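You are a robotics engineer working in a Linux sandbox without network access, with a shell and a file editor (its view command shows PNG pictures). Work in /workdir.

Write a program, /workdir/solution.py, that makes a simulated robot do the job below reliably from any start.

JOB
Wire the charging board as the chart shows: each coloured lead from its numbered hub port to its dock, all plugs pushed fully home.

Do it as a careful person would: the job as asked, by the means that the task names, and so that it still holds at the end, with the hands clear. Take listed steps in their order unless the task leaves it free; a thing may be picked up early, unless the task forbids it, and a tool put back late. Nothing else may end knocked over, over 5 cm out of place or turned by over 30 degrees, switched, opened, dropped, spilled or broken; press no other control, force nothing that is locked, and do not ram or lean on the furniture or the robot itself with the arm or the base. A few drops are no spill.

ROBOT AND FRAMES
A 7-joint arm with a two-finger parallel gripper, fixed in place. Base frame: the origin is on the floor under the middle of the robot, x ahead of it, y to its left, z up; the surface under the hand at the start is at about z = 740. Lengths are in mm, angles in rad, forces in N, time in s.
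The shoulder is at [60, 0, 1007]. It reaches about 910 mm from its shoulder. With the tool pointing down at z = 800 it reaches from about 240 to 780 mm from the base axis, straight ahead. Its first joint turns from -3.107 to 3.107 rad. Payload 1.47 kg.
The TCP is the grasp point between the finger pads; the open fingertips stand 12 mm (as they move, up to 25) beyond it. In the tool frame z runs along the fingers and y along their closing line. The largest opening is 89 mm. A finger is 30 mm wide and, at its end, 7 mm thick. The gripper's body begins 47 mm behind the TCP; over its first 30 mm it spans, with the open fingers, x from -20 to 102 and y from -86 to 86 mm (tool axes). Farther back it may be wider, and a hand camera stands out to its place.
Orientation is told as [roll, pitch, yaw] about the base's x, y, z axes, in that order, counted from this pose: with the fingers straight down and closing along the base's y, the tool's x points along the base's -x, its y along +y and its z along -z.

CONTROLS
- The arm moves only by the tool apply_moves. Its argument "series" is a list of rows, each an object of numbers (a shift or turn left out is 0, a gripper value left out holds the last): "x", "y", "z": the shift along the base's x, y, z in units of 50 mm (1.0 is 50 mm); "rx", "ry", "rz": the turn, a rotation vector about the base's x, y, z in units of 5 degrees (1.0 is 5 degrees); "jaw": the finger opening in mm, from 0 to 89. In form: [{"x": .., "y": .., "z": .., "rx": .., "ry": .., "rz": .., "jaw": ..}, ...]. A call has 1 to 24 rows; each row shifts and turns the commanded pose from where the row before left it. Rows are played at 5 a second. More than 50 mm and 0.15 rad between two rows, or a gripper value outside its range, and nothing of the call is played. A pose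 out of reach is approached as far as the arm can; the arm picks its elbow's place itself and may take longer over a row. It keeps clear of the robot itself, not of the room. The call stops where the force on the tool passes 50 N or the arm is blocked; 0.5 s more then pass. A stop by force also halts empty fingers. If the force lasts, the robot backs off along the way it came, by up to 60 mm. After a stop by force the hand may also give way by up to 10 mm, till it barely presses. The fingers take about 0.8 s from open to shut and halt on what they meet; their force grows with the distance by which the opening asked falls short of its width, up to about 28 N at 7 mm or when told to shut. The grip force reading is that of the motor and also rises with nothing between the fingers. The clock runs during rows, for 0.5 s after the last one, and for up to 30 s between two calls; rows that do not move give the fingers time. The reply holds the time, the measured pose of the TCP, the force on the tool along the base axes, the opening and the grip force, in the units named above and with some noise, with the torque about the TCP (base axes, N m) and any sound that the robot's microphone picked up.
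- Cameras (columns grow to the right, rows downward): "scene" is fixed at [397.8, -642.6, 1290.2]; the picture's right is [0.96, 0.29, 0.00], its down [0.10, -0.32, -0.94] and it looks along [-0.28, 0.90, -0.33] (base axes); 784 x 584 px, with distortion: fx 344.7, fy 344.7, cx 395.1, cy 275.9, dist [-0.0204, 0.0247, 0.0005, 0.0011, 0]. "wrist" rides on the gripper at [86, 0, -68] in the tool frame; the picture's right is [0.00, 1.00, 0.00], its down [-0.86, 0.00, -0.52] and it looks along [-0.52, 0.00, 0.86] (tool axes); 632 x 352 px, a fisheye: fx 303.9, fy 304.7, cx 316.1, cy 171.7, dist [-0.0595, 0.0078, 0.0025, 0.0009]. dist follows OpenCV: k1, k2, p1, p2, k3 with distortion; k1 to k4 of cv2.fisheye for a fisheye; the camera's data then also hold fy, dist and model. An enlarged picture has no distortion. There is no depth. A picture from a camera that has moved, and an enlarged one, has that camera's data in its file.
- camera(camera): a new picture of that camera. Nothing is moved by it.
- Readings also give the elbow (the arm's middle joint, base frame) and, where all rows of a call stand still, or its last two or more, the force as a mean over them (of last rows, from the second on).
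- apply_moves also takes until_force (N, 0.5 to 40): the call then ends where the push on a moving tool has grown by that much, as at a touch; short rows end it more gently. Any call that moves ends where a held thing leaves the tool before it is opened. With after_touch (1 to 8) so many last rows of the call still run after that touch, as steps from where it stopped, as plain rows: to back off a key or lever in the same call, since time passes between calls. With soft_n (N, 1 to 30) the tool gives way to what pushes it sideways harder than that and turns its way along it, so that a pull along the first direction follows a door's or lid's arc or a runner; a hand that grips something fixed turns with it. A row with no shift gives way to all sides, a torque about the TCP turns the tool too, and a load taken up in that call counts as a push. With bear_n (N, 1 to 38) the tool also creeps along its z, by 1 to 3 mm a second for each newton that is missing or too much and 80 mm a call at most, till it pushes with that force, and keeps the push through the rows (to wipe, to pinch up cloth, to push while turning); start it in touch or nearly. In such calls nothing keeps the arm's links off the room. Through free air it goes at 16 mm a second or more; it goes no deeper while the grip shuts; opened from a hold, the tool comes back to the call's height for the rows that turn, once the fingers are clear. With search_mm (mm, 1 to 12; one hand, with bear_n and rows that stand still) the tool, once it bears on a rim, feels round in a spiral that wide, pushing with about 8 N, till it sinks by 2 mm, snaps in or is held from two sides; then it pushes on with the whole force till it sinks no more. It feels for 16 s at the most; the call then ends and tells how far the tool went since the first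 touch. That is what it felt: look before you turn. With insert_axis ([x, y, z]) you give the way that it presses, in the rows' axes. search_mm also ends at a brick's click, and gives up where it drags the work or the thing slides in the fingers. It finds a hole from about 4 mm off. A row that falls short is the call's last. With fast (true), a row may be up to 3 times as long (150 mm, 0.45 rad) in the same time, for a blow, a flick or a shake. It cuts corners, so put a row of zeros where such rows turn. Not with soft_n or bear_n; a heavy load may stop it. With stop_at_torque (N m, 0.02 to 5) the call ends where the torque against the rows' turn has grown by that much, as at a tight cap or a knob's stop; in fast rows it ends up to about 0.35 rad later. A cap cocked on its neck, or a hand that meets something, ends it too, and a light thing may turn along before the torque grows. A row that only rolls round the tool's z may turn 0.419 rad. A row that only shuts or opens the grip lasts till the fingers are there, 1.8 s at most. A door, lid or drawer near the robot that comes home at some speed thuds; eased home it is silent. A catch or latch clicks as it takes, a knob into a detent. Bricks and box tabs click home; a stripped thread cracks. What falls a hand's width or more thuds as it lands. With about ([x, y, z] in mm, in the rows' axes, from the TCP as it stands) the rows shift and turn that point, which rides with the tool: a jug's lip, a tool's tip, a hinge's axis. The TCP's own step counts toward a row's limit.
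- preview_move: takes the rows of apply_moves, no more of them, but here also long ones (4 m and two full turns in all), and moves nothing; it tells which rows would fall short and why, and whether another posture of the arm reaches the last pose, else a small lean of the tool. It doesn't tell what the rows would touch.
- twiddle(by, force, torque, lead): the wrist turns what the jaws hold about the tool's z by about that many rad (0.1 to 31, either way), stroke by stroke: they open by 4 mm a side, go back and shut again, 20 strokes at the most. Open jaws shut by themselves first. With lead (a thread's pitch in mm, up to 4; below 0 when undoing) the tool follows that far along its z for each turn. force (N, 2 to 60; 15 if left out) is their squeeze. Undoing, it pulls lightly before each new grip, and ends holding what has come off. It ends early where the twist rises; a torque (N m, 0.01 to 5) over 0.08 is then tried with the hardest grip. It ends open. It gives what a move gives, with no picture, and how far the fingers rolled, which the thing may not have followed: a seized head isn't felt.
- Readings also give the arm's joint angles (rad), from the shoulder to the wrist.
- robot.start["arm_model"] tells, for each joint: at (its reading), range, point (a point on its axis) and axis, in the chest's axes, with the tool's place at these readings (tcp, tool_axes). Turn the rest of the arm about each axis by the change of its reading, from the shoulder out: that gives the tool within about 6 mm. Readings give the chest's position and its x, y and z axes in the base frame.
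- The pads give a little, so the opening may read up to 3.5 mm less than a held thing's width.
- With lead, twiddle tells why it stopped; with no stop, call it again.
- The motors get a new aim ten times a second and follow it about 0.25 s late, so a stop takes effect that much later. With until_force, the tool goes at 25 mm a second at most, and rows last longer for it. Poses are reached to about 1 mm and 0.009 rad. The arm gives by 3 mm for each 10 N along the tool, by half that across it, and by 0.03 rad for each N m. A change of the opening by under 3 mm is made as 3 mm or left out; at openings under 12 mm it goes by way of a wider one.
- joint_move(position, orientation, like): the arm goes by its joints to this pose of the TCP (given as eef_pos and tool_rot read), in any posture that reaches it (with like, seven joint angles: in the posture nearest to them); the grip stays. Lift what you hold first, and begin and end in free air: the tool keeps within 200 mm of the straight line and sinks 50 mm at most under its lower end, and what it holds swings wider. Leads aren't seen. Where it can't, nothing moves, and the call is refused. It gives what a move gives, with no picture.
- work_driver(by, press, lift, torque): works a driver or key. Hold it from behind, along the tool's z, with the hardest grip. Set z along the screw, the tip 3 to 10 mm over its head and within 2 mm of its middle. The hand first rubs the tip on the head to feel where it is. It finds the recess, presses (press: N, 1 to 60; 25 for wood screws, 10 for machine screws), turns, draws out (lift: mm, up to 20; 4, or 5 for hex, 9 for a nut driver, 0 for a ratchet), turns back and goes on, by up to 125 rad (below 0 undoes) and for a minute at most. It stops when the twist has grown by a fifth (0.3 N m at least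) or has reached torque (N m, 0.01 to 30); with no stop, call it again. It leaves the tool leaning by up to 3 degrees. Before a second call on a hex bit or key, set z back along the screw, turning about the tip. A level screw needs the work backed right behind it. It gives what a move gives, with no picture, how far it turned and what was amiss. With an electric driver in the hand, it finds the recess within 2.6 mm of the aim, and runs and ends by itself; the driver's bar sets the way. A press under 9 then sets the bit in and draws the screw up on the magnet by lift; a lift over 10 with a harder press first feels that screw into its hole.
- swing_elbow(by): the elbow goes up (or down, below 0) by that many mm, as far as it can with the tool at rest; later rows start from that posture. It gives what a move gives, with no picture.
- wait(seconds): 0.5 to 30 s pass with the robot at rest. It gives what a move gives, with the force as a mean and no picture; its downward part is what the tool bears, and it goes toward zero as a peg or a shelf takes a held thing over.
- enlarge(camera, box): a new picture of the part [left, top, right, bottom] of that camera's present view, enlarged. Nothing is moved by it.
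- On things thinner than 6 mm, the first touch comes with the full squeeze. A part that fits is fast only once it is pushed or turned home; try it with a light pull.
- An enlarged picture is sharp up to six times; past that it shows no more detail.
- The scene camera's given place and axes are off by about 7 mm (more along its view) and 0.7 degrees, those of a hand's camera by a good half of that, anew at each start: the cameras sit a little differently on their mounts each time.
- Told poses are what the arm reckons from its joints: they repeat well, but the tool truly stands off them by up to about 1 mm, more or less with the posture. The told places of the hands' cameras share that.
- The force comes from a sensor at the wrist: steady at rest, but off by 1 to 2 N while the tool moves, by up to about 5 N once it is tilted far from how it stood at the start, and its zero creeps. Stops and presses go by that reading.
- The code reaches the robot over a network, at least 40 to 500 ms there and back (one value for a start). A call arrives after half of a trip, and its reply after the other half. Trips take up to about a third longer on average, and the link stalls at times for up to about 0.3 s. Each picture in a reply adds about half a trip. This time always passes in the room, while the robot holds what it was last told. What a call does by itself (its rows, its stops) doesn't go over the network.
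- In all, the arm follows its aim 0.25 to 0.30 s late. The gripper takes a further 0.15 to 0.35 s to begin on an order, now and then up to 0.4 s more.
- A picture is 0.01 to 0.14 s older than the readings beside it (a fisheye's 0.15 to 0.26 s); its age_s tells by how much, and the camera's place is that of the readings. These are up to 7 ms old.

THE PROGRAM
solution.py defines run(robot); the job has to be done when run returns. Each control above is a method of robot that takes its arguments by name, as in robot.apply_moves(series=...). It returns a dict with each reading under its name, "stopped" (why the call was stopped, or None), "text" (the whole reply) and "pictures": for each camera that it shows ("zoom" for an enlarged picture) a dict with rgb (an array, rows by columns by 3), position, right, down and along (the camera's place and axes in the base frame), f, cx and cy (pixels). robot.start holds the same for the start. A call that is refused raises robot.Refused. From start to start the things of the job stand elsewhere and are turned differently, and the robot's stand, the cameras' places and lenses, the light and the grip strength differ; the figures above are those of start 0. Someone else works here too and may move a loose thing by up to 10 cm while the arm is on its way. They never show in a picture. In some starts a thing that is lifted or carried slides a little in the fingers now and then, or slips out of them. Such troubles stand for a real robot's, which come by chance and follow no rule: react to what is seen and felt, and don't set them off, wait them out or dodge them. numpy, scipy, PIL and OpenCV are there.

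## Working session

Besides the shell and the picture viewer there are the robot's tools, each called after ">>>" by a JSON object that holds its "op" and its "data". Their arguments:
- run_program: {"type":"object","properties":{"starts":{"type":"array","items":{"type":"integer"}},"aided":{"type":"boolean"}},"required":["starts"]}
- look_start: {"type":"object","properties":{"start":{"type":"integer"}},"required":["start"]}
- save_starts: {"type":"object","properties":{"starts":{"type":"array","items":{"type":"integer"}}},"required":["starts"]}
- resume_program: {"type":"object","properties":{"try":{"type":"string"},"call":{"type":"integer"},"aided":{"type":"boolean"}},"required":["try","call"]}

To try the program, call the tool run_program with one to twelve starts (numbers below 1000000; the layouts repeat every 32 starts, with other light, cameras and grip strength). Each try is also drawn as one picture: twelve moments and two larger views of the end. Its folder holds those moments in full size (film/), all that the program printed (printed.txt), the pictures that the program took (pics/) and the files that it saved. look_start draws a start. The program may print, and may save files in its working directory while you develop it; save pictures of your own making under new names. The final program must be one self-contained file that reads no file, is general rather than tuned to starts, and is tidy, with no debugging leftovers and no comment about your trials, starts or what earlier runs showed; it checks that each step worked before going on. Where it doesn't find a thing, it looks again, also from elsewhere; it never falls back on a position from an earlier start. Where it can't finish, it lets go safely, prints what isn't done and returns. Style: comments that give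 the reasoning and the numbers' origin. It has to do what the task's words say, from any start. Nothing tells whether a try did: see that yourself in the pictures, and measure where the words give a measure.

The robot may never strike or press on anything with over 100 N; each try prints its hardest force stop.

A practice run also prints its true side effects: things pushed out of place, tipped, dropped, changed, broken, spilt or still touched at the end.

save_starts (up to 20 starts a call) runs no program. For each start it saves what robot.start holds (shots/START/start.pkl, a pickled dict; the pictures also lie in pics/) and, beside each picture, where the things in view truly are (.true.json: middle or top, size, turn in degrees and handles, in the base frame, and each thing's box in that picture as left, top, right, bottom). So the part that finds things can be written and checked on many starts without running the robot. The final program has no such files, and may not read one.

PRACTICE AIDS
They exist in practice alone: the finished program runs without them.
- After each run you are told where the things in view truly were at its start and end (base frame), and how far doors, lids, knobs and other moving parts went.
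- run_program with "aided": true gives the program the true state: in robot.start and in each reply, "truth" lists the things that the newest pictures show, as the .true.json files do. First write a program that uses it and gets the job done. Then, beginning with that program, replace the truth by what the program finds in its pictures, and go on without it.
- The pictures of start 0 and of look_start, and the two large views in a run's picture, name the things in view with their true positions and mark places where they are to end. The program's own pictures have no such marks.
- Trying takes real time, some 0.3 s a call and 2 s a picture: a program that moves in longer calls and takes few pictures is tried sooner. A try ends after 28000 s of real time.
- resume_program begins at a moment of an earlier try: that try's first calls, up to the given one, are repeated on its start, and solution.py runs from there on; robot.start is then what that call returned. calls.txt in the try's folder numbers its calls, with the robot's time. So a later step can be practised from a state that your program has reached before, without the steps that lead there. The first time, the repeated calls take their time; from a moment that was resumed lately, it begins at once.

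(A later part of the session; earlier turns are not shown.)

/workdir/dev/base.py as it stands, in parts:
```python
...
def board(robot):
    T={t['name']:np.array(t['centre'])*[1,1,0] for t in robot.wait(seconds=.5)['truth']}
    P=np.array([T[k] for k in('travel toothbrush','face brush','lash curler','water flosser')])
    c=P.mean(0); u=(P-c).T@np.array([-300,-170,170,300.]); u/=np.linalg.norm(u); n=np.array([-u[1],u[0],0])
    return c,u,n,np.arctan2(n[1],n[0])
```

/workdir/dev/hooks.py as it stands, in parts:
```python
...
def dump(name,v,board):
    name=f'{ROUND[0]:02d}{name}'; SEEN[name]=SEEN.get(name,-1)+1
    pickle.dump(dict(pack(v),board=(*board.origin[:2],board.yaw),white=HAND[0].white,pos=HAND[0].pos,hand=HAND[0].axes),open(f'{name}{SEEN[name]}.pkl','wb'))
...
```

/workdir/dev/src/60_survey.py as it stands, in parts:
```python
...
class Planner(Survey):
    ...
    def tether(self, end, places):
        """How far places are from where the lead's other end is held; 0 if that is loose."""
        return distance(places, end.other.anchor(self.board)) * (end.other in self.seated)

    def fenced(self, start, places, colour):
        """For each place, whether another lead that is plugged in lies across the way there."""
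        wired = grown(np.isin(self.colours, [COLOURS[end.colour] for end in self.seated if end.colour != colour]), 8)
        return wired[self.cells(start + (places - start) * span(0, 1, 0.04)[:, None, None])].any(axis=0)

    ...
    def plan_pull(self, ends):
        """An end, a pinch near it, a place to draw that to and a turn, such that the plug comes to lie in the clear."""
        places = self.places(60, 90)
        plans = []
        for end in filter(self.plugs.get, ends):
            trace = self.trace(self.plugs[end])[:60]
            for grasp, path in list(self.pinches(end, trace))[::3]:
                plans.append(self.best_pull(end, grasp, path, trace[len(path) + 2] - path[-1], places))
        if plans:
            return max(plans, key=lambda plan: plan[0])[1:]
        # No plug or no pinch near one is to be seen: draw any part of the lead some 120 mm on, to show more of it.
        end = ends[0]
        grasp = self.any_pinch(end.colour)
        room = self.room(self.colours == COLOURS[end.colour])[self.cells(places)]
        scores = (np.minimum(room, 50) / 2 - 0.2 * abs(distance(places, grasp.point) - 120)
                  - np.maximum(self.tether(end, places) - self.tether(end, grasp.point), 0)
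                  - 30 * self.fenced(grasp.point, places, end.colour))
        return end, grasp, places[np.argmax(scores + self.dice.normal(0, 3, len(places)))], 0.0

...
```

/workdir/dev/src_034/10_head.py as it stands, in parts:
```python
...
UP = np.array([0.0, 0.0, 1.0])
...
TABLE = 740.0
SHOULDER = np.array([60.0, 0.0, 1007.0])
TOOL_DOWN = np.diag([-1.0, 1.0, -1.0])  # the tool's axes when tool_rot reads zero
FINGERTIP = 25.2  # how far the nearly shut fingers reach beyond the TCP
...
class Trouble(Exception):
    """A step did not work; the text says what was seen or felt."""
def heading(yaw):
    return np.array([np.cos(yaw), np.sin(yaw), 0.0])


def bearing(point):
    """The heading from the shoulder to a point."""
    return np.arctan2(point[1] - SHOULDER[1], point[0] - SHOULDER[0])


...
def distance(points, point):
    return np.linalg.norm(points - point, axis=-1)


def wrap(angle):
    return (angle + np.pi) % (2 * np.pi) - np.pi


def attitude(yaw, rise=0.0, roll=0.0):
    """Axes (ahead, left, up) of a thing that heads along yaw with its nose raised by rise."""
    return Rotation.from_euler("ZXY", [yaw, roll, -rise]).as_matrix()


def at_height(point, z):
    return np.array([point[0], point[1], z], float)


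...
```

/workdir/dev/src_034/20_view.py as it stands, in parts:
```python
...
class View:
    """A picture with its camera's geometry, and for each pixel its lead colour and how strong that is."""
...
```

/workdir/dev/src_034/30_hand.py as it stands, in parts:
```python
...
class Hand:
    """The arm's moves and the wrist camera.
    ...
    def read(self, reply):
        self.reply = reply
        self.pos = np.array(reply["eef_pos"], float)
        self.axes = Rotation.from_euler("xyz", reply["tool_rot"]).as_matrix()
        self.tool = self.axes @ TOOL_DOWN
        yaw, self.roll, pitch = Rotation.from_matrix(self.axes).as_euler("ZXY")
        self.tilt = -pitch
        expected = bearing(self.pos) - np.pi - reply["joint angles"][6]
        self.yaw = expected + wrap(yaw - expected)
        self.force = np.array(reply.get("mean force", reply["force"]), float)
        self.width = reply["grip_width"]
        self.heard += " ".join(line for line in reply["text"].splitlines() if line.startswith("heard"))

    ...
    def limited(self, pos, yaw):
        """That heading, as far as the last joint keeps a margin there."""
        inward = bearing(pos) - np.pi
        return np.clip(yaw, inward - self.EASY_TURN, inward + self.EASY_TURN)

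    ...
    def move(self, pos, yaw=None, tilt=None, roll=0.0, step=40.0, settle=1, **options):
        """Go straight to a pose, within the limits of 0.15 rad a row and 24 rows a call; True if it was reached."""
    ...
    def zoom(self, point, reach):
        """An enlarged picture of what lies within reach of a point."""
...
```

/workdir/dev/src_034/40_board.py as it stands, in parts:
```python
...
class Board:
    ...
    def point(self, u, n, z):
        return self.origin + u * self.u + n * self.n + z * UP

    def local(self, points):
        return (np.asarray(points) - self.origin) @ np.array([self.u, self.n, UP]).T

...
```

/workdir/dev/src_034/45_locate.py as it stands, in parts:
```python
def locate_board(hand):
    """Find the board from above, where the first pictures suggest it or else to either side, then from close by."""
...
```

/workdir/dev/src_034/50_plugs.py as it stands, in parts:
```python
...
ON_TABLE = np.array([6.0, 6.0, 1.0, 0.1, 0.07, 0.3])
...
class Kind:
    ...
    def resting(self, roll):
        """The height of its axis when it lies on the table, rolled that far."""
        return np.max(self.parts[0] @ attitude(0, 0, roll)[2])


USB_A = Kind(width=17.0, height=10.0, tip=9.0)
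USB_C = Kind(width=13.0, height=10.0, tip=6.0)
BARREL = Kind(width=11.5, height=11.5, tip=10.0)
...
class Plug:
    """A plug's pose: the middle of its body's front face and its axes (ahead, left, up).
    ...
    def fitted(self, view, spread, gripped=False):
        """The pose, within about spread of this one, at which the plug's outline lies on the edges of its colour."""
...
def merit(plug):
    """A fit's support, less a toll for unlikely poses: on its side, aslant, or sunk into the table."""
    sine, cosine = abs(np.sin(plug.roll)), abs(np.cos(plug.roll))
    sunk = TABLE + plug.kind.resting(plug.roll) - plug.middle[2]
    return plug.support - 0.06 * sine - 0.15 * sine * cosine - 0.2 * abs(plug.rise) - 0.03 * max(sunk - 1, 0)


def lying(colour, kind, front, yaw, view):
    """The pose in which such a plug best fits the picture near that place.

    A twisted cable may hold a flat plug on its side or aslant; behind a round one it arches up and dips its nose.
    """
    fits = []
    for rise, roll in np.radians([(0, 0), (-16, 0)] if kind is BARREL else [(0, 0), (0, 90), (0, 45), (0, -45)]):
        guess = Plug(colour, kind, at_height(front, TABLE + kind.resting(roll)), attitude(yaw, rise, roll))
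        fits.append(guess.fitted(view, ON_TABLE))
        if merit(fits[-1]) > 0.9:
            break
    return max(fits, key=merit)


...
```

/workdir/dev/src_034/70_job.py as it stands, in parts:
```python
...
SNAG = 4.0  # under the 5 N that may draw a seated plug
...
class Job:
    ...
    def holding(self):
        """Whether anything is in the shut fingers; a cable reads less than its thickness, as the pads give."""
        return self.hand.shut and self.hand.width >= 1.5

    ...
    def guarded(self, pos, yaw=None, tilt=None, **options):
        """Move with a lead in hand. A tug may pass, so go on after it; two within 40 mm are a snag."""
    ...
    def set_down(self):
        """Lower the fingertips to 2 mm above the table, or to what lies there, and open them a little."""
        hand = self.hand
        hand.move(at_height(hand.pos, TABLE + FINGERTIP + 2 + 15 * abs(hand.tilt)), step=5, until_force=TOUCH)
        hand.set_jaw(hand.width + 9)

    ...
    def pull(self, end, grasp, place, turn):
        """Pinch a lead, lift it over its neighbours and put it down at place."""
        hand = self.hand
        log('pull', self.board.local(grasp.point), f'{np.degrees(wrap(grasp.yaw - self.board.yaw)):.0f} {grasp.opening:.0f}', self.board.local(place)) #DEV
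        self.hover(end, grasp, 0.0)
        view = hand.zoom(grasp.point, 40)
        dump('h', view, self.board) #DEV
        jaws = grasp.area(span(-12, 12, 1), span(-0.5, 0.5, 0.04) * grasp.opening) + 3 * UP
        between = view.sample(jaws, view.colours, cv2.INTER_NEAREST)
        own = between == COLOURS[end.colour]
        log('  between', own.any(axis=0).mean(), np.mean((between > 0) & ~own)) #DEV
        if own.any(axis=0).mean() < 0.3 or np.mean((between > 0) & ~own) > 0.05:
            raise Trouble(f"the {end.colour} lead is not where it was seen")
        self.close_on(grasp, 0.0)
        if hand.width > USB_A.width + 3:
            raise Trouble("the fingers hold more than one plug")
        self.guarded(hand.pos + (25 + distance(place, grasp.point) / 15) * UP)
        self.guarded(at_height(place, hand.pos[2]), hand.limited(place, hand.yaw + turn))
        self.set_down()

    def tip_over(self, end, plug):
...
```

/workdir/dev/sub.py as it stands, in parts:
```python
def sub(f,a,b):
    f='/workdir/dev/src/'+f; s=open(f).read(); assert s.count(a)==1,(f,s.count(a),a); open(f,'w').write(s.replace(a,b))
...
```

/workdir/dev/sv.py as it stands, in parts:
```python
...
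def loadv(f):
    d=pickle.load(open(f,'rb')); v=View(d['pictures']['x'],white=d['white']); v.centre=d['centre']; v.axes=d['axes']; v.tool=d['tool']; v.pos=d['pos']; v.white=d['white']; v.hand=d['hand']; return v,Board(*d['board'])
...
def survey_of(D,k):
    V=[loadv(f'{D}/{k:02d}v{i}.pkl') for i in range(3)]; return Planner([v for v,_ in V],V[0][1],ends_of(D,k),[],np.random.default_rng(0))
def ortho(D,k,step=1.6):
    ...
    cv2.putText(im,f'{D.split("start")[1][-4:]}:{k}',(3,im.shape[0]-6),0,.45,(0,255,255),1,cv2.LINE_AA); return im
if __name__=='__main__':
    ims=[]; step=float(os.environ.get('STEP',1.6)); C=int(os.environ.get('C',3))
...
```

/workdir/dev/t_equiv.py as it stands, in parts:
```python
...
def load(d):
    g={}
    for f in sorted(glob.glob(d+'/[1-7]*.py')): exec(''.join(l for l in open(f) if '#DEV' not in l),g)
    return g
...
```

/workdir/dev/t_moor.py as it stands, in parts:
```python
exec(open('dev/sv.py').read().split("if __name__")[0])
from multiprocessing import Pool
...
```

```bash
cd /workdir; python3 - <<'EOF'
exec(open('dev/sub.py').read())
sub('70_job.py','''        self.guarded(hand.pos + (25 + distance(place, grasp.point) / 15) * UP)
        self.guarded(at_height(place, hand.pos[2]), hand.limited(place, hand.yaw + turn))
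        self.set_down()
''','''        taken, yaw = hand.pos, hand.limited(place, hand.yaw + turn)
        z = taken[2] + 25 + distance(place, grasp.point) / 15
        drawn = (hand.move(at_height(taken, z), step=20, until_force=SNAG)
                 and hand.move(at_height(place, z), yaw, step=20, until_force=SNAG))
        if not self.holding():
            raise Trouble("the lead slipped out of the fingers")
        if not drawn:  # the tug may be on a seated plug, so give way by 20 mm rather than try on
            log('  tug', self.board.local(hand.pos), hand.force, hand.reply["stopped"]) #DEV
            hand.move(hand.pos + (taken - hand.pos) * 20 / max(distance(taken, hand.pos), 20), step=5)
            self.set_down()
            raise Trouble(f"the pull on the {end.colour} lead is held up")
        self.set_down()
''')
EOF
cat dev/src/45_locate.py; ls runs/034_start1029/pics | grep -v zoom; sed -n '578,585p;735,745p' runs/034_start1029/calls.txt
```

```text
def locate_board(hand):
    """Find the board from above, where the first pictures suggest it or else to either side, then from close by."""
    height = TABLE + 350  # the tallest thing on the board, the toothbrush, ends 284 above the table
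    score, board = spot_board([View(picture) for picture in hand.robot.start["pictures"].values()])
    hand.move(at_height(hand.pos, max(hand.pos[2], height)), jaw=WIDE_OPEN)
    ahead = bearing(board.origin if score > 0.55 else hand.pos)
    for turn in (0.0, 0.6, -0.6, 1.2, -1.2):
        lookout = at_height(SHOULDER + 330 * heading(ahead + turn), height)
        hand.move(lookout, hand.unwound(lookout, ahead + turn - 0.25), 0.15)
        view = hand.look()
        score, board = spot_board([view])
        if score > 0.65:
            hand.white = white_of(view.rgb)
            try:
                return sight_sockets(hand, board)
            except Trouble as trouble:
                print(trouble)
                hand.move(at_height(hand.pos - 60 * board.n, height), tilt=0.15)
    raise Trouble("the charging board was not found")


def sight_sockets(hand, board):
    """Fit the board and the wrist camera's mount to close views of all sockets.

    The views differ in turn, tilt and distance, for only so can an error of the mount be told from one of the board.
    """
    tour = [(0.0, -0.35, 0.5, 100, 90), (-170.0, 0.0, 0.3, 100, 110), (-300.0, 0.3, 0.5, 90, 90),
            (0.0, -0.7, 0.15, 80, 110), (170.0, -0.7, 0.5, 90, 90), (300.0, -0.85, 0.3, 100, 110),
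            (0.0, 0.8, 0.3, 130, 110)]
    sightings, misfit = [], []
    hand.move(board.point(0, -180, TABLE + 200), hand.unwound(board.origin, board.yaw - 0.35, 0.1), 0.3)
    for u, turn, tilt, back, height in tour:
        place = at_height(board.socket(u) - back * heading(board.yaw + turn), TABLE + height)
        yaw = hand.unwound(place, board.yaw + turn, 0.3)
        if abs(yaw - hand.yaw) > np.pi:  # the camera sweeps round: do that away from the board
            hand.move(board.point(u, -180, TABLE + 130), yaw, tilt)
        hand.move(place, yaw, tilt, settle=2)
        sockets, reach = ([u], 35) if u in DOCKS.values() else (PORTS.values(), 75)
        view = hand.zoom(board.socket(u), reach)
        for socket in sockets:
            seen = find_socket(view, board, socket, 16)  # under half the way to the next port
            if seen is not None:
                sightings.append((view, socket, view.project(seen)))
        if sightings:
            board, hand.mount, misfit = fit_board(sightings, board)
    good = [sighting for sighting, miss in zip(sightings, misfit) if miss < 0.7]
    if len(good) < 7 or len({view for view, _, _ in good}) < 4:  # too few to check nine unknowns
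        raise Trouble(f"only {len(good)} sightings of sockets agree")
    board, hand.mount, _ = fit_board(good, board)
    return board
000_scene.json
000_scene.png
000_wrist.json
000_wrist.png
004_wrist.json
004_wrist.png
578 1280.3 s apply_moves
579 1282.5 s apply_moves
580 1284.4 s apply_moves
581 1286.3 s apply_moves
582 1288.4 s apply_moves
583 1290.2 s joint_move
584 1291.8 s apply_moves
585 1292.0 s enlarge
735 1599.4 s apply_moves
736 1600.9 s apply_moves
737 1603.0 s apply_moves
738 1605.4 s joint_move
739 1607.1 s apply_moves
740 1607.3 s enlarge
741 1610.3 s apply_moves
742 1610.5 s enlarge
743 1613.6 s apply_moves
744 1613.8 s enlarge
745 1621.0 s joint_move
```

```bash
cd /workdir; cat > dev/t_replay.py <<'EOF'
exec(open('dev/sv.py').read().split("if __name__")[0])
import json
from PIL import Image
D='runs/034_start1029'
def pic(n,kind='zoom'):
    j=json.load(open(f'{D}/pics/{n:03d}_{kind}.json')); p={k:(np.array(v,float) if isinstance(v,list) else v) for k,v in j.items()}
    p['rgb']=np.array(Image.open(f'{D}/pics/{n:03d}_{kind}.png').convert('RGB')); return p
Z=sorted(int(os.path.basename(f).split('_')[0]) for f in glob.glob(D+'/pics/*zoom.png'))
C=[l.split() for l in open(D+'/calls.txt')]; E=[int(c[0]) for c in C if c[3]=='enlarge']
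print(len(Z),len(E))
for z in (585,745):
    c=E[Z.index(z)]; print(z,c,[' '.join(x) for x in C[c-6:c+24]])
class Fake:
    class Refused(Exception): pass
    start=pickle.load(open('shots/1029/start.pkl','rb'))
    def __init__(s):
        s.pos=np.array(s.start['eef_pos'],float); s.R=Rotation.from_euler('xyz',s.start['tool_rot']); s.z=iter(Z); s.q=s.start['joint angles'][6]
    def apply_moves(s,series,**k):
        for r in series:
            s.pos=s.pos+50*np.array([r[a] for a in 'xyz']); s.R=Rotation.from_rotvec(np.radians(5)*np.array([r['r'+a] for a in 'xyz']))*s.R
            s.q+=wrap(bearing(s.pos)-np.pi-s.R.as_euler('ZXY')[0]-s.q)
        return {'eef_pos':s.pos,'tool_rot':s.R.as_euler('xyz'),'joint angles':[0]*6+[s.q],'force':[0,0,0],'grip_width':89,'text':'','stopped':None}
    def camera(s,camera): return {'pictures':{'wrist':pic(4,'wrist')}}
    def enlarge(s,camera,box): return {'pictures':{'zoom':pic(next(s.z))}}
h=Hand(Fake()); b=locate_board(h); print(h.mount*[1,1,1,100,100,100],b.origin,np.degrees(b.yaw))
v=View(pic(26),h.tool,h.mount,h.white)
os.makedirs('runs/rep_start1029',exist_ok=True)
pickle.dump(dict(pictures={'x':v.picture},centre=v.centre,axes=v.axes,tool=v.tool,board=(*b.origin[:2],b.yaw),white=h.white),open('runs/rep_start1029/20v0.pkl','wb'))
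pickle.dump([True]*6+[False,True],open('runs/rep_start1029/20home.pk','wb'))
EOF
python3 dev/t_replay.py
```

```text
135 135
585 532 ['527 1175.9 s apply_moves', '528 1177.4 s apply_moves', '529 1179.2 s apply_moves', '530 1184.0 s joint_move', '531 1185.7 s apply_moves', '532 1185.9 s enlarge', '533 1188.9 s apply_moves', '534 1189.1 s enlarge', '535 1192.1 s apply_moves', '536 1192.3 s enlarge', '537 1197.4 s joint_move', '538 1200.1 s apply_moves', '539 1200.3 s enlarge', '540 1201.3 s apply_moves', '541 1204.0 s apply_moves', '542 1205.9 s apply_moves', '543 1207.0 s apply_moves', '544 1209.1 s apply_moves', '545 1211.5 s apply_moves', '546 1213.0 s apply_moves', '547 1214.2 s apply_moves', '548 1216.2 s apply_moves', '549 1218.2 s apply_moves', '550 1221.6 s apply_moves', '551 1223.5 s apply_moves', '552 1225.4 s apply_moves', '553 1227.5 s apply_moves', '554 1229.4 s joint_move', '555 1231.0 s apply_moves', '556 1231.2 s enlarge']
745 687 ['682 1493.8 s apply_moves', '683 1495.6 s apply_moves', '684 1497.8 s apply_moves', '685 1500.1 s joint_move', '686 1501.8 s apply_moves', '687 1502.2 s enlarge', '688 1505.2 s apply_moves', '689 1505.3 s enlarge', '690 1508.7 s apply_moves', '691 1508.9 s enlarge', '692 1513.3 s joint_move', '693 1515.8 s apply_moves', '694 1516.0 s enlarge', '695 1517.0 s apply_moves', '696 1519.7 s apply_moves', '697 1521.9 s apply_moves', '698 1522.9 s apply_moves', '699 1525.2 s apply_moves', '700 1527.5 s apply_moves', '701 1529.7 s apply_moves', '702 1531.1 s apply_moves', '703 1533.0 s apply_moves', '704 1534.4 s apply_moves', '705 1537.9 s apply_moves', '706 1539.8 s apply_moves', '707 1541.7 s apply_moves', '708 1543.8 s apply_moves', '709 1545.9 s joint_move', '710 1547.6 s apply_moves', '711 1548.0 s enlarge']
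[-3.8 -2.3  9.8  0.7  0.  -0.3] [322.7 488.7   0. ] 47.01529253698872
```

```bash
cd /workdir; cat dev/src/*.py dev/hooks.py > solution.py; echo "RESUME=('/workdir/runs/rep_start1029',20,1029); STOP=34" >> solution.py; python3 -m py_compile solution.py && echo ok
```

```text
ok
```

>>> {"op": "resume_program", "data": {"try": "034_start1029", "call": 529}}

```text
start 1029: the program ran to its end; ended at 1838 s after 321 calls; force stops 0; side effects: none; picture: runs/036_start1029/film.png
truly, at the start (base frame, mm): blue lead middle [372.0, 123.0, 743.0]; blue plug middle [294.0, 231.0, 745.0], turned 23.0 degrees; blue plug middle [350.0, 253.0, 745.0], turned 23.0 degrees; orange lead middle [110.0, 496.0, 744.0]; orange plug middle [212.0, 423.0, 745.0], turned -114.0 degrees; orange plug middle [246.0, 465.0, 746.0], turned -114.0 degrees; green lead middle [84.0, 422.0, 744.0]; green plug middle [169.0, 314.0, 745.0], turned -131.0 degrees; green plug middle [200.0, 365.0, 746.0], turned -130.0 degrees; red lead middle [433.0, 314.0, 743.0]; red plug middle [316.0, 371.0, 745.0], turned 56.0 degrees; red plug middle [350.0, 420.0, 745.0], turned 56.0 degrees; water flosser middle [583.0, 327.0, 907.0], turned -43.0 degrees; lash curler middle [488.0, 416.0, 864.0], turned -43.0 degrees
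truly, at the end (base frame, mm): blue lead middle [140.0, 495.0, 757.0]; blue plug middle [269.0, 518.0, 780.0], turned -44.0 degrees; blue plug middle [188.0, 592.0, 780.0], turned 137.0 degrees; orange lead middle [122.0, 508.0, 759.0]; orange plug middle [298.0, 491.0, 780.0], turned -43.0 degrees; orange plug middle [94.0, 682.0, 780.0], turned -42.0 degrees; green lead middle [394.0, 306.0, 760.0]; green plug middle [327.0, 464.0, 780.0], turned -44.0 degrees; green plug middle [533.0, 273.0, 780.0], turned -42.0 degrees; red lead middle [289.0, 325.0, 758.0]; red plug middle [286.0, 349.0, 751.0], turned 135.0 degrees; red plug middle [436.0, 361.0, 780.0], turned -44.0 degrees; lash curler middle [488.0, 416.0, 864.0], turned -43.0 degrees; face brush middle [237.0, 645.0, 853.0], turned -43.0 degrees; water flosser middle [583.0, 327.0, 907.0], turned -43.0 degrees; wiring chart middle [523.0, 629.0, 873.0], turned -33.0 degrees
the red lead is not where it was seen
the red plug for port 4 is not where it was seen
the lead slipped out of the fingers
the red plug for port 4 is not seen to sit right in the fingers
```

```bash
cd /workdir; ls -d runs/03[4-9]*1029; cut -c1-200 runs/036_start1029/log.txt; STEP=2.2 C=4 python3 dev/sv.py runs/036_start1029
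```

```text
runs/034_start1029
runs/036_start1029
cwd /workdir/runs/036_start1029 32
mount [-3.8 -2.3  9.8] [ 0.7  0.  -0.3] [322.7 488.7   0. ] 47.01529253698872
@ 1179.2
--- 20 t=1193 edge -279.0 next: red; seated 0.95/+0.1/-0 0.90/-2.0/-1 0.96/+0.1/-0 0.96/-2.2/1 0.94/-0.3/-1 0.87/-1.0/-0 0.81/-0.7/-1 
    rA:146,-35,-6(0.97)
pull [  50.6 -152.8  740. ] 116 14 [ 250. -210.  740.]
  SWING [-0.3 -0.8  0.4] [ 0.6  0.2  1.3  1.7 -0.5  1.3  1.2] [ 1.  -0.3  0.   2.3  0.   1.2  1.3] 5.1 None
  between 1.0 0.0
  touch -0.3 [-0.4 -0.9 -0.3] 0.00
  grip 2.9 28.1
@ 1226.2
--- 21 t=1241 edge -279.0 next: red; seated 0.94/-0.3/0 0.93/-1.3/-1 0.95/-0.3/-0 0.93/-1.8/1 0.95/-0.1/1 0.92/-0.8/0 0.82/-0.8/1 
    rA:175,-76,21(0.82S)
pull [ 150.7 -190.4  740. ] 146 14 [  20. -210.  740.]
  between 0.24 0.0
TROUBLE the red lead is not where it was seen
@ 1248.4
--- 22 t=1261 edge -279.0 next: red; seated 0.95/+0.0/0 0.86/-1.6/-1 0.97/-0.1/-1 0.96/-2.0/1 0.92/-0.1/-1 0.93/-0.3/0 0.82/-0.2/1 
    rA:189,-207,167(0.86S)
connect red plug for port 4
  SWING [ 0.4 -0.3 -0.2] [ 0.8  0.3  1.2  1.7 -0.6  1.3  1.3] [ 0.7 -0.3 -0.   2.3  0.   1.4  0.1] 4.2 None
  hover USB-A 0.25 [ 185.3 -210.1  745.1] [-4.7  0.4 -2.1] [0.9 8.2]
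TROUBLE the red plug for port 4 is not where it was seen
@ 1268.1
--- 23 t=1280 edge -280.0 next: red; seated 0.93/-0.5/1 0.92/-1.5/-0 0.96/-0.5/0 0.96/-1.5/1 0.92/-0.4/0 0.84/-1.0/-0 0.82/-0.8/1 
    rA:175,-76,21(0.96S)
pull [ 158.7 -172.9  740. ] 113 32 [  30. -220.  740.]
  SWING [-0.1 -0.3 -0.5] [ 0.3 -0.1  1.4  1.8 -0.2  1.1  0.9] [ 0.7 -0.4  0.   2.3  0.   1.2  1.1] 5.1 None
  between 1.0 0.0
  touch -0.5 [ 0.5  0.5 -0.5] 0.00
  grip 2.9 28.2
@ 1309.6
--- 24 t=1325 edge -279.0 next: red; seated 0.96/-0.2/0 0.82/-1.5/-1 0.97/-0.1/-0 0.96/-2.1/1 0.95/+0.1/-0 0.89/-0.5/-0 0.80/-0.4/-1 
    rA:152,-156,-92(0.96)
pull [ 165.7 -156.1  740. ] 88 27 [ -20. -200.  740.]
  between 0.52 0.0
  touch -0.5 [ 0.1 -0.7 -0.5] 0.00
  grip 16.8 27.9
@ 1355.7
--- 25 t=1371 edge -279.0 next: red; seated 0.96/-0.7/0 0.88/-1.2/-1 0.97/-0.7/-0 0.96/-1.3/1 0.94/-0.7/-1 0.92/-0.9/1 0.82/-0.6/-0 
    rA:3,-179,130(0.96)
pull [   1.6 -180.3  740. ] 130 35 [ 140. -190.  740.]
  between 1.0 0.0
  touch -0.6 [ 0.1 -0.4 -0.6] 0.00
  grip 18.4 27.6
@ 1399.3
--- 26 t=1414 edge -279.0 next: red; seated 0.95/-0.3/0 0.91/-1.5/-1 0.95/-0.3/0 0.96/-2.1/1 0.95/-0.3/-0 0.88/-0.9/0 0.81/-0.6/-0 
    rA:115,-195,169(0.89)
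pull [ 112.3 -209.2  740. ] -159 45 [ 180. -200.  740.]
  SWING [-0.2 -0.   0.2] [ 0.6  0.2  1.3  1.7 -0.5  1.3  1.2] [ 0.9 -0.5  0.   2.4  0.   1.2 -0.3] 5.3 None
  between 0.8 0.0
  touch -1.8 [-0.3 -0.1 -1.8] 0.00
  grip 17.3 28.7
@ 1441.0
--- 27 t=1454 edge -279.0 next: red; seated 0.94/-0.6/0 0.89/-1.6/-1 0.97/-0.5/0 0.94/-1.9/1 0.93/-0.3/-1 0.94/-0.5/1 0.82/-0.6/-0 
    rA:172,-192,-137(0.91)
pull [ 179.2 -199.2  740. ] -106 45 [  -0. -170.  740.]
  SWING [-0.5 -0.1  0. ] [ 0.6  0.2  1.3  1.7 -0.5  1.3  1.2] [ 0.7 -0.5 -0.   2.4 -0.   1.2 -1.4] 6.3 None
  between 0.92 0.0
  touch -1.5 [-0.3 -0.3 -1.5] 0.00
  grip 17.3 27.7
@ 1487.4
--- 28 t=1503 edge -279.0 next: red; seated 0.94/-0.5/-0 0.82/-1.1/-2 0.97/-0.4/-0 0.94/-1.6/2 0.94/-0.2/-1 0.92/-0.8/0 0.86/-0.6/-1 
    rA:4,-159,169(0.96)
pull [   9.4 -133.2  740. ] 169 27 [ 150. -140.  740.]
  SWING [ 0.  -0.3 -0.1] [ 0.6  0.2  1.3  1.7 -0.5  1.3  1.2] [ 1.1 -0.3  0.   2.2  0.   1.2  0.5] 4.1 None
  between 1.0 0.0
  touch -0.1 [ 0.2  0.  -0.1] 0.00
  grip 18.4 27.4
@ 1531.4
--- 29 t=1546 edge -279.0 next: red; seated 0.96/-0.2/-0 0.83/-1.8/-1 0.95/-0.4/-0 0.96/-2.1/1 0.91/-0.4/-0 0.92/-0.5/1 0.82/-0.6/0 
    rA:121,-179,146(0.98)
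pull [  78.5 -171.   740. ] -163 14 [ 210. -190.  740.]
  SWING [ 0.   0.  -0.3] [ 0.6  0.2  1.3  1.7 -0.5  1.3  1.2] [ 1.  -0.4  0.   2.3  0.   1.2 -0.1] 4.8 None
  between 1.0 0.0
  touch -0.2 [ 0.6  0.4 -0.2] 0.00
  grip 2.9 27.4
@ 1575.5
--- 30 t=1589 edge -279.0 next: red; seated 0.94/-0.4/0 0.86/-1.4/-1 0.96/-0.2/-0 0.93/-1.8/1 0.95/+0.1/-0 0.87/-0.7/1 0.79/-0.7/3 
    rA:210,-236,-168(0.95)
pull [ 212.6 -249.5  740. ] -168 27 [ 270. -210.  740.]
  between 0.64 0.0
  touch -0.1 [-0.6  0.7 -0.1] 0.00
  grip 17.6 27.4
@ 1615.8
--- 31 t=1630 edge -279.0 next: red; seated 0.96/-0.5/0 0.83/-1.8/-1 0.97/-0.4/-0 0.94/-2.0/1 0.94/-0.3/-1 0.93/-0.7/1 0.84/-0.4/2 
    rA:256,-199,-133(0.96)
connect red plug for port 4
  SWING [ 0.4 -0.5 -0.2] [ 0.6  0.2  1.3  1.7 -0.5  1.3  1.2] [ 0.6 -0.3  0.   2.3 -0.1  1.3 -1. ] 5.1 None
  hover USB-A 0.96 [ 257.  -199.9  745.3] [ 0.6 -1.2  0.7] [-2.8 -5.6]
  touch -0.4 [ 0.2  0.8 -0.5] 0.14
  grip 17.6 28.1
  SHORT [  0.7   0.8 -99.8] 0.0 [0.53, -0.01, 0.04, 2.57, -0.2, 0.67, -0.89] [0.53, -0.1, 0.04, 2.54, -0.17, 0.78, -0.92] 1304.0 stopped in row 2: the held thing left the tool; the commanded pose is n
TROUBLE the lead slipped out of the fingers
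@ 1652.6
--- 32 t=1664 edge -279.0 next: red; seated 0.95/-0.5/-0 0.81/-1.8/-1 0.97/-0.5/-1 0.94/-2.1/1 0.95/-0.3/-1 0.89/-0.6/0 0.83/-0.8/2 
    rA:241,-210,-158(0.82)
pull [ 238.8 -204.1  740. ] -175 35 [ 100. -170.  740.]
  SWING [-0.2 -0.2 -0.5] [ 0.9  0.4  1.2  1.5 -0.6  1.4  1.3] [ 0.5 -0.4  0.   2.4  0.   1.2 -0.4] 5.4 None
  between 1.0 0.0
  touch -0.6 [ 0.2  0.3 -0.6] 0.00
  grip 18.9 28.0
@ 1694.7
--- 33 t=1710 edge -279.0 next: red; seated 0.94/+0.2/0 0.86/-1.9/-1 0.96/+0.2/0 0.96/-1.9/1 0.95/+0.4/-1 0.88/-0.9/0 0.79/-0.9/3 
    rA:96,-176,117(0.96)
pull [  82.6 -138.2  740. ] 143 14 [ 180. -170.  740.]
  SWING [-0.4 -0.4 -0.7] [ 0.6  0.2  1.3  1.7 -0.5  1.3  1.2] [ 0.9 -0.4  0.   2.3  0.   1.2  0.8] 5.1 None
  between 1.0 0.0
  touch -0.3 [ 0.9 -0.1 -0.3] 0.00
  grip 3.2 27.5
@ 1737.5
--- 34 t=1752 edge -279.0 next: red; seated 0.95/-0.1/0 0.85/-1.2/-1 0.97/-0.1/-0 0.96/-1.8/1 0.94/-0.2/-1 0.87/-0.7/0 0.76/-0.4/3 
    rA:139,-122,107(0.94)
connect red plug for port 4
  SWING [-0.1 -0.5 -0.1] [ 0.6  0.2  1.3  1.7 -0.5  1.3  1.2] [ 0.7 -0.3  0.   2.3  0.1  1.3  1.1] 4.9 None
  hover USB-A 0.61 [ 137.  -122.8  745.7] [-2.1  1.3  0.7] [ 2.4 -3.5]
  touch -0.4 [ 0.2  0.  -0.4] 0.16
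  grip 17.3 27.9
  sight 0.62 [ 30.5   0.9 -28.3] [ 0.7  0.9 -1.7] -4.9 [0.5 0.  0.4] 17.3 [ 1.3  0.3 -0.3  2.2  0.1  0.5 -3.1]
  face [-0.6  2.1  7.3] -3.4
  push [-0.2 -1.7  0.1] -1.7/-0 -0.8/0 -0.1/2 -0.0/6 0.1/8 -0.0/12 -0.2/16 end [-0.1  0.   0.9] [ 0.1 -0.7  0.2]
  sight 0.58 [ 29.9   0.8 -27.4] [-0.6 -0.1  0.9] 2.5 [0.5 0.  0.4] 16.8 [ 1.2  0.3 -0.2  2.3  0.   0.4 -3. ]
TROUBLE the red plug for port 4 is not seen to sit right in the fingers
```

View /workdir/dev/v.jpg

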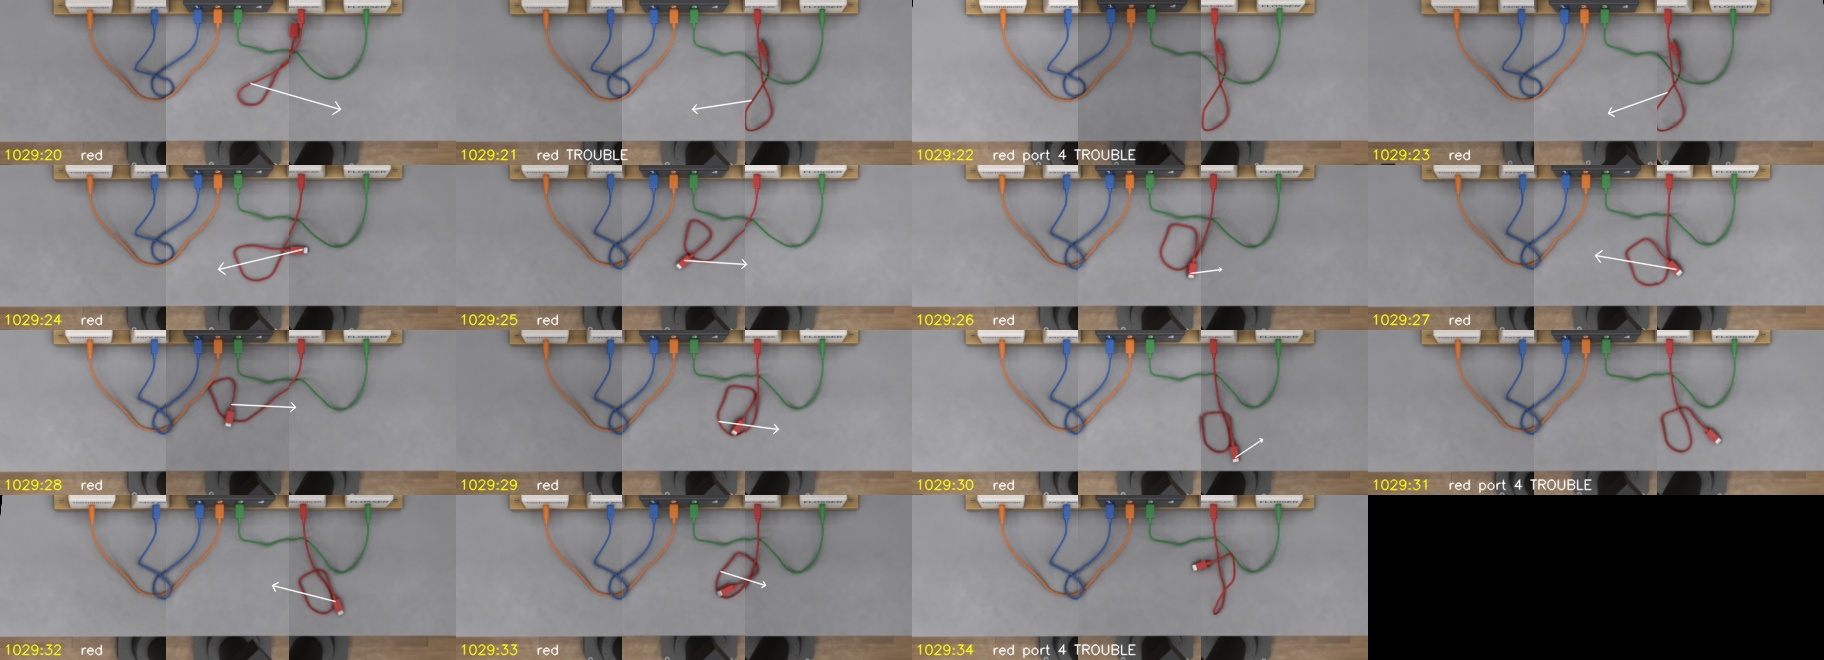

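```bash
cd /workdir; for n in 585 587 589; do cut -c1-140 runs/034_start1029/pics/${n}_zoom.json; echo; done; L=$(ls runs/036_start1029/pics | grep zoom.json | sort -n); for f in $(echo "$L" | head -3); do cut -c1-140 runs/036_start1029/pics/$f; echo; done; python3 - <<'EOF'
exec(open('dev/sv.py').read().split("if __name__")[0])
D='runs/036_start1029'
ims=[]
for n in ['24h0','25h0','26h0','28h0','31h0','34h0','34s0','34s1']:
    v,b=loadv(f'{D}/{n}.pkl'); im=cv2.resize(v.rgb[:,:,::-1],(400,400)); cv2.putText(im,n,(5,20),0,.7,(0,255,255),2); ims.append(im)
cv2.imwrite('dev/v2.jpg',np.vstack([np.hstack(ims[:4]),np.hstack(ims[4:])]))
EOF
```

```text
{"position": [438.9, 218.0, 1170.7], "right": [0.7334, -0.6799, -0.0005], "down": [-0.661, -0.7132, 0.2334], "along": [-0.159, -0.1709, -0.9

{"position": [241.1, 402.5, 1170.7], "right": [0.7326, -0.6807, -0.0002], "down": [-0.662, -0.7125, 0.2326], "along": [-0.1585, -0.1702, -0.

{"position": [43.8, 586.6, 1171.2], "right": [0.7284, -0.6852, -0.0], "down": [-0.6663, -0.7083, 0.2333], "along": [-0.1599, -0.1699, -0.972

{"position": [438.9, 218.3, 1170.7], "right": [0.7313, -0.682, -0.0021], "down": [-0.663, -0.7117, 0.2324], "along": [-0.16, -0.1686, -0.972

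{"position": [241.2, 402.1, 1170.8], "right": [0.7294, -0.6841, 0.0024], "down": [-0.6652, -0.7084, 0.2358], "along": [-0.1596, -0.1736, -0.

{"position": [43.1, 586.1, 1171.7], "right": [0.7289, -0.6847, 0.0021], "down": [-0.6667, -0.709, 0.2301], "along": [-0.156, -0.1691, -0.973
```

View /workdir/dev/v2.jpg

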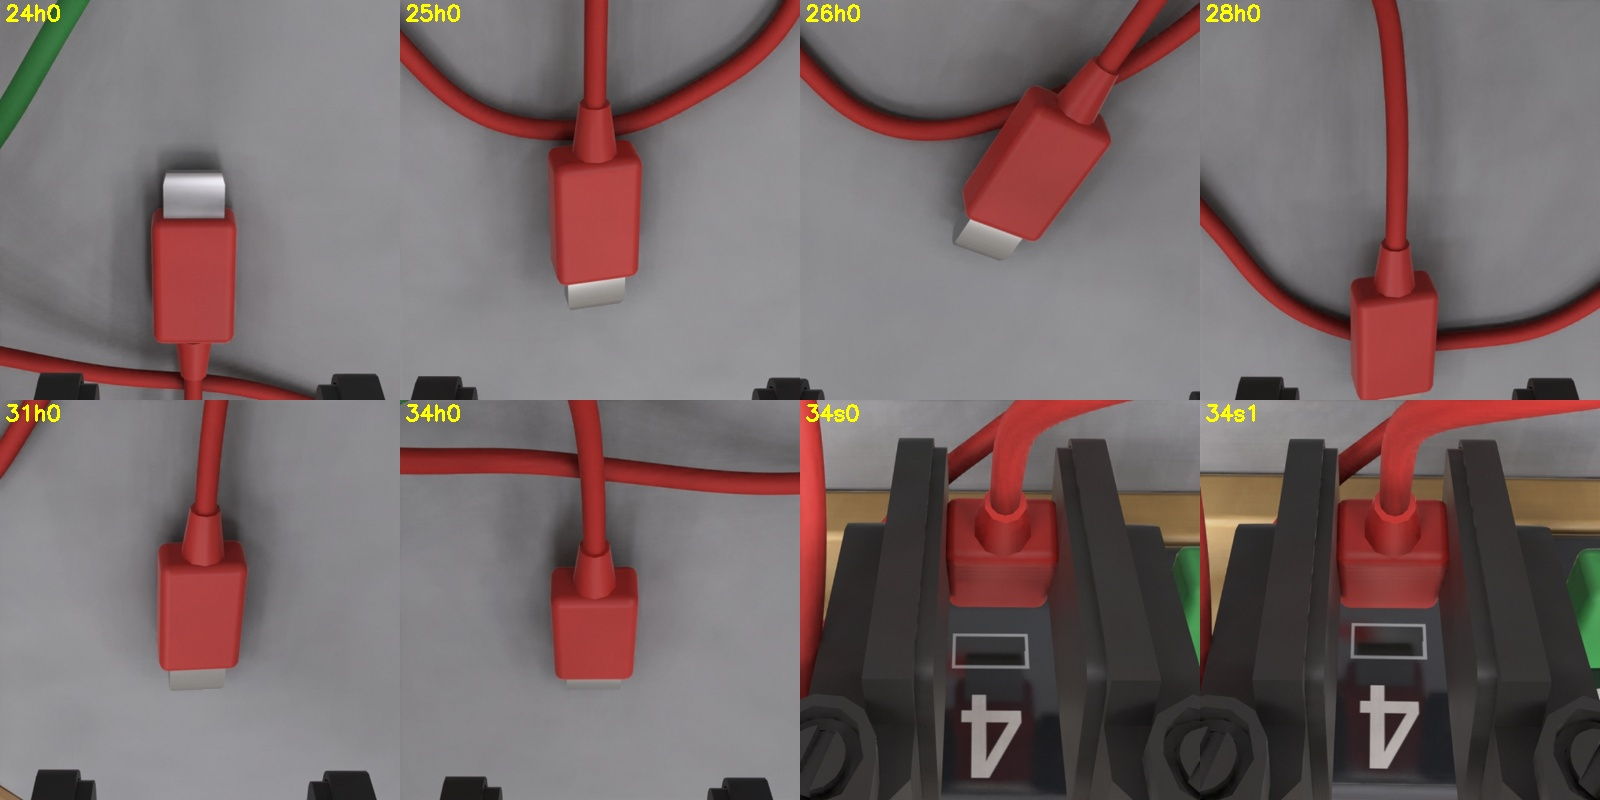

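```bash
cd /workdir; cat > dev/t_dip.py <<'EOF'
exec(open('dev/sv.py').read().split("if __name__")[0])
K={'USB-A':USB_A,'USB-C':USB_C,'barrel':BARREL}
n=0
for f in sorted(glob.glob('runs/0[23]*/log.txt')):
    D=os.path.dirname(f)
    if int(f[5:8])<24: continue
    for blk in open(f).read().split('--- ')[1:]:
        k=int(blk.split()[0]); m=re.search(r'hover (\S+) (\S+) \[(.*?)\] \[.*?\] \[(.*?)\]',blk); c=re.search(r'connect (\w+)',blk)
        if not m: continue
        n+=1
        if float(m.group(2))>0.88: continue
        kind=K[m.group(1)]; col=c.group(1); v,b=loadv(f'{D}/{k:02d}h0.pkl'); mid=np.array(m.group(3).split(),float)
        opts=[tuple(map(float,x)) for x in re.findall(col[0]+r'[AB]:(-?\d+),(-?\d+),(-?\d+)',blk)]
        u,nn,a=min(opts,key=lambda o:np.hypot(o[0]-mid[0],o[1]-mid[1])); yaw=b.yaw+np.radians(a); front=b.point(u,nn,745)+14*heading(yaw)
        out=[]
        for rise,roll in np.radians([(0,0),(0,90),(0,45),(0,-45),(-16,0),(-30,0)]):
            p=Plug(col,kind,at_height(front,TABLE+kind.resting(roll)),attitude(yaw,rise,roll)).fitted(v,ON_TABLE)
            out.append(f'{merit(p):.2f}({np.degrees(p.rise):.0f},{np.degrees(p.roll):.0f})')
        g=re.search(r'grip (\S+)',blk); t=re.search(r'TROUBLE (.*)',blk)
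        print(D[5:],k,m.group(1),m.group(2),*out,g and g.group(1),t and t.group(1)[-30:])
print(n)
EOF
python3 dev/t_dip.py
```

```text
024_start18 19 barrel 0.83 0.90(-7,-1) 0.85(-8,89) 0.80(-6,44) 0.79(-8,-46) 0.89(-11,0) 0.71(-17,7) 11.6 None
024_start29 2 barrel 0.63 0.62(-2,-1) 0.54(-3,90) 0.44(4,44) 0.49(-2,-45) 0.87(-20,1) 0.82(-23,2) 11.6 hbrush has slid in the fingers
024_start29 3 barrel 0.80 0.78(1,4) 0.71(2,90) 0.67(2,46) 0.68(0,-40) 0.73(-8,5) 0.46(-28,3) 11.6 None
024_start29 9 USB-A 0.77 0.72(0,9) 0.17(16,81) 0.50(3,42) 0.45(4,-44) 0.61(-11,5) 0.38(-21,-4) 19.2 None
024_start30 4 USB-A 0.88 0.82(0,15) 0.16(13,72) 0.49(1,43) 0.43(1,-44) 0.65(-11,3) 0.37(-21,-5) 17.7 None
028_start82 7 barrel 0.63 0.64(-2,-0) 0.52(4,90) 0.51(-2,45) 0.51(-2,-46) 0.88(-17,-0) 0.81(-21,7) 11.5  meet the face where it should
028_start82 9 barrel 0.66 0.65(-1,1) 0.57(2,90) 0.54(-2,45) 0.52(2,-45) 0.90(-15,-0) 0.82(-20,-7) 11.5  the toothbrush does not go in
028_start82 11 barrel 0.62 0.61(-1,-1) 0.51(5,89) 0.50(-0,45) 0.50(-2,-46) 0.88(-17,-0) 0.81(-21,6) 11.5  meet the face where it should
028_start82 13 barrel 0.70 0.70(-2,-1) 0.57(-2,90) 0.53(-1,45) 0.57(-2,-44) 0.88(-15,-4) 0.82(-19,-7) 11.5  meet the face where it should
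028_start82 17 barrel 0.73 0.72(-2,0) 0.75(-11,90) 0.58(-6,46) 0.60(-1,-44) 0.88(-14,-3) 0.79(-19,-6) 11.5 None
028_start93 2 barrel 0.61 0.63(-1,-1) 0.29(30,84) 0.45(5,43) 0.51(-5,-46) 0.86(-19,1) 0.82(-23,3) 11.6 None
030_start118 3 USB-C 0.67 0.63(-4,-1) 0.41(-13,74) 0.29(-7,57) 0.40(1,-53) 0.89(-17,1) 0.86(-20,3) 12.8 p on the red plug reads 9.9 mm
030_start118 13 USB-A 0.76 0.25(5,-2) 0.63(10,91) 0.62(6,86) 0.67(3,-88) 0.28(-3,-3) 0.30(-17,-2) 9.9 None
030_start118 20 USB-A 0.86 0.31(6,2) 0.79(3,90) 0.80(0,87) 0.74(2,-87) 0.27(-1,6) 0.18(-13,-3) 9.9 None
030_start120 9 USB-A 0.81 0.79(0,3) 0.09(14,81) 0.55(2,50) 0.35(7,-50) 0.62(-9,3) 0.26(-19,-3) 18.0 None
030_start121 13 USB-A 0.74 0.71(1,4) 0.16(14,75) 0.45(6,53) 0.37(4,-51) 0.53(-11,3) 0.37(-20,-4) 17.5 None
036_start1029 22 USB-A 0.25 0.19(1,4) -0.12(33,85) -0.03(7,45) 0.20(-0,-62) 0.18(-11,10) 0.15(-22,13) None ort 4 is not where it was seen
036_start1029 34 USB-A 0.61 0.60(3,-4) 0.21(40,65) 0.35(-2,46) 0.32(3,-46) 0.90(-16,-0) 0.88(-17,-1) 17.3 en to sit right in the fingers
452
```

```bash
cd /workdir; python3 - <<'EOF'
exec(open('dev/sub.py').read())
sub('50_plugs.py','''    A twisted cable may hold a flat plug on its side or aslant; behind a round one it arches up and dips its nose.
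    """
    fits = []
    for rise, roll in np.radians([(0, 0), (-16, 0)] if kind is BARREL else [(0, 0), (0, 90), (0, 45), (0, -45)]):
''','''    A twisted cable may hold a flat plug on its side or aslant, or arch up behind any plug and dip its nose.
    """
    fits, rolled = [], [] if kind is BARREL else [(0, 90), (0, 45), (0, -45)]
    for rise, roll in np.radians([(0, 0), *rolled, (-16, 0)]):
''')
EOF
cat > dev/t_cache.py <<'EOF'
exec(open('dev/sv.py').read().split("if __name__")[0])
R=pickle.load(open('/tmp/moor.pk','rb'))
A=[('runs/036_start1029',k) for k in (20,21,23,24,25,26,27,28,29,30,32,33)]+sorted({(r[0],r[1]) for r in R if r[3][1]!='grip'})
out={}
for D,k in A:
    S=survey_of(D,k); out[D,k]=S
pickle.dump(out,open('/tmp/cache.pk','wb')); print(list(out))
EOF
time python3 dev/t_cache.py | sed 's/runs\///g'
```

```text
[('036_start1029', 20), ('036_start1029', 21), ('036_start1029', 23), ('036_start1029', 24), ('036_start1029', 25), ('036_start1029', 26), ('036_start1029', 27), ('036_start1029', 28), ('036_start1029', 29), ('036_start1029', 30), ('036_start1029', 32), ('036_start1029', 33), ('024_start18', 7), ('024_start18', 8), ('024_start18', 9), ('024_start18', 10), ('024_start18', 11), ('024_start18', 12), ('024_start18', 13), ('024_start18', 14), ('024_start18', 16), ('024_start18', 17), ('024_start18', 18), ('024_start29', 7), ('024_start29', 8), ('024_start4', 5), ('024_start4', 6), ('024_start4', 7), ('024_start8', 2), ('028_start64', 11), ('028_start64', 12), ('029_start114', 2), ('029_start114', 3), ('030_start115', 6), ('030_start118', 2), ('030_start118', 3), ('030_start118', 7), ('030_start118', 17), ('030_start120', 2), ('030_start120', 3), ('030_start121', 6), ('030_start121', 7), ('030_start121', 8), ('030_start121', 9), ('030_start125', 5),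 ('030_start125', 6), ('030_start127', 2)]
real	4m21.986s
user	4m19.367s
sys	0m2.715s
```

```bash
cd /workdir; cat > dev/t_stretch.py <<'EOF'
exec(open('dev/sv.py').read().split("if __name__")[0])
C=pickle.load(open('/tmp/cache.pk','rb'))
ims=[]; step=2.2
for (D,k),S in C.items():
    blk=[t for t in open(D+'/log.txt').read().split('--- ')[1:] if t.startswith(f'{k} ')][0]
    col=re.search(r'next: (\w+)',blk).group(1)
    E=[e.other for e in S.seated if e.other not in S.seated and e.colour==col]
    if not E or 'pull [' not in blk: continue
    S.dice=np.random.default_rng(0)
    e,g,pl,t=S.plan_pull(E); im=ortho(D,k,step); b=S.board
    px=lambda p:(int((b.local(p)[0]+500)/step),int((30-b.local(p)[1])/step))
    cv2.arrowedLine(im,px(g.point),px(pl),(0,255,255),1,cv2.LINE_AA,tipLength=.08)
    cv2.putText(im,f'teth {S.tether(e,pl):.0f} turn {t:.1f}',(250,im.shape[0]-6),0,.45,(0,255,255),1,cv2.LINE_AA)
    ims.append(im)
print(len(ims))
while len(ims)%4: ims.append(ims[0]*0)
cv2.imwrite('dev/v.jpg',np.vstack([np.hstack(ims[i:i+4]) for i in range(0,len(ims),4)]))
EOF
python3 - <<'EOF'
exec(open('dev/sub.py').read())
sub('60_survey.py','''                  - 30 * self.fenced(grasp.point, places, end.colour)
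                  + 15 *''','''                  - 0.25 * np.maximum(280 - self.tether(end, ends_at), 0) * half_wired  # so does much slack
                  - 30 * self.fenced(grasp.point, places, end.colour)
                  + 15 *''')
EOF
python3 dev/t_stretch.py
```

```text
37
```

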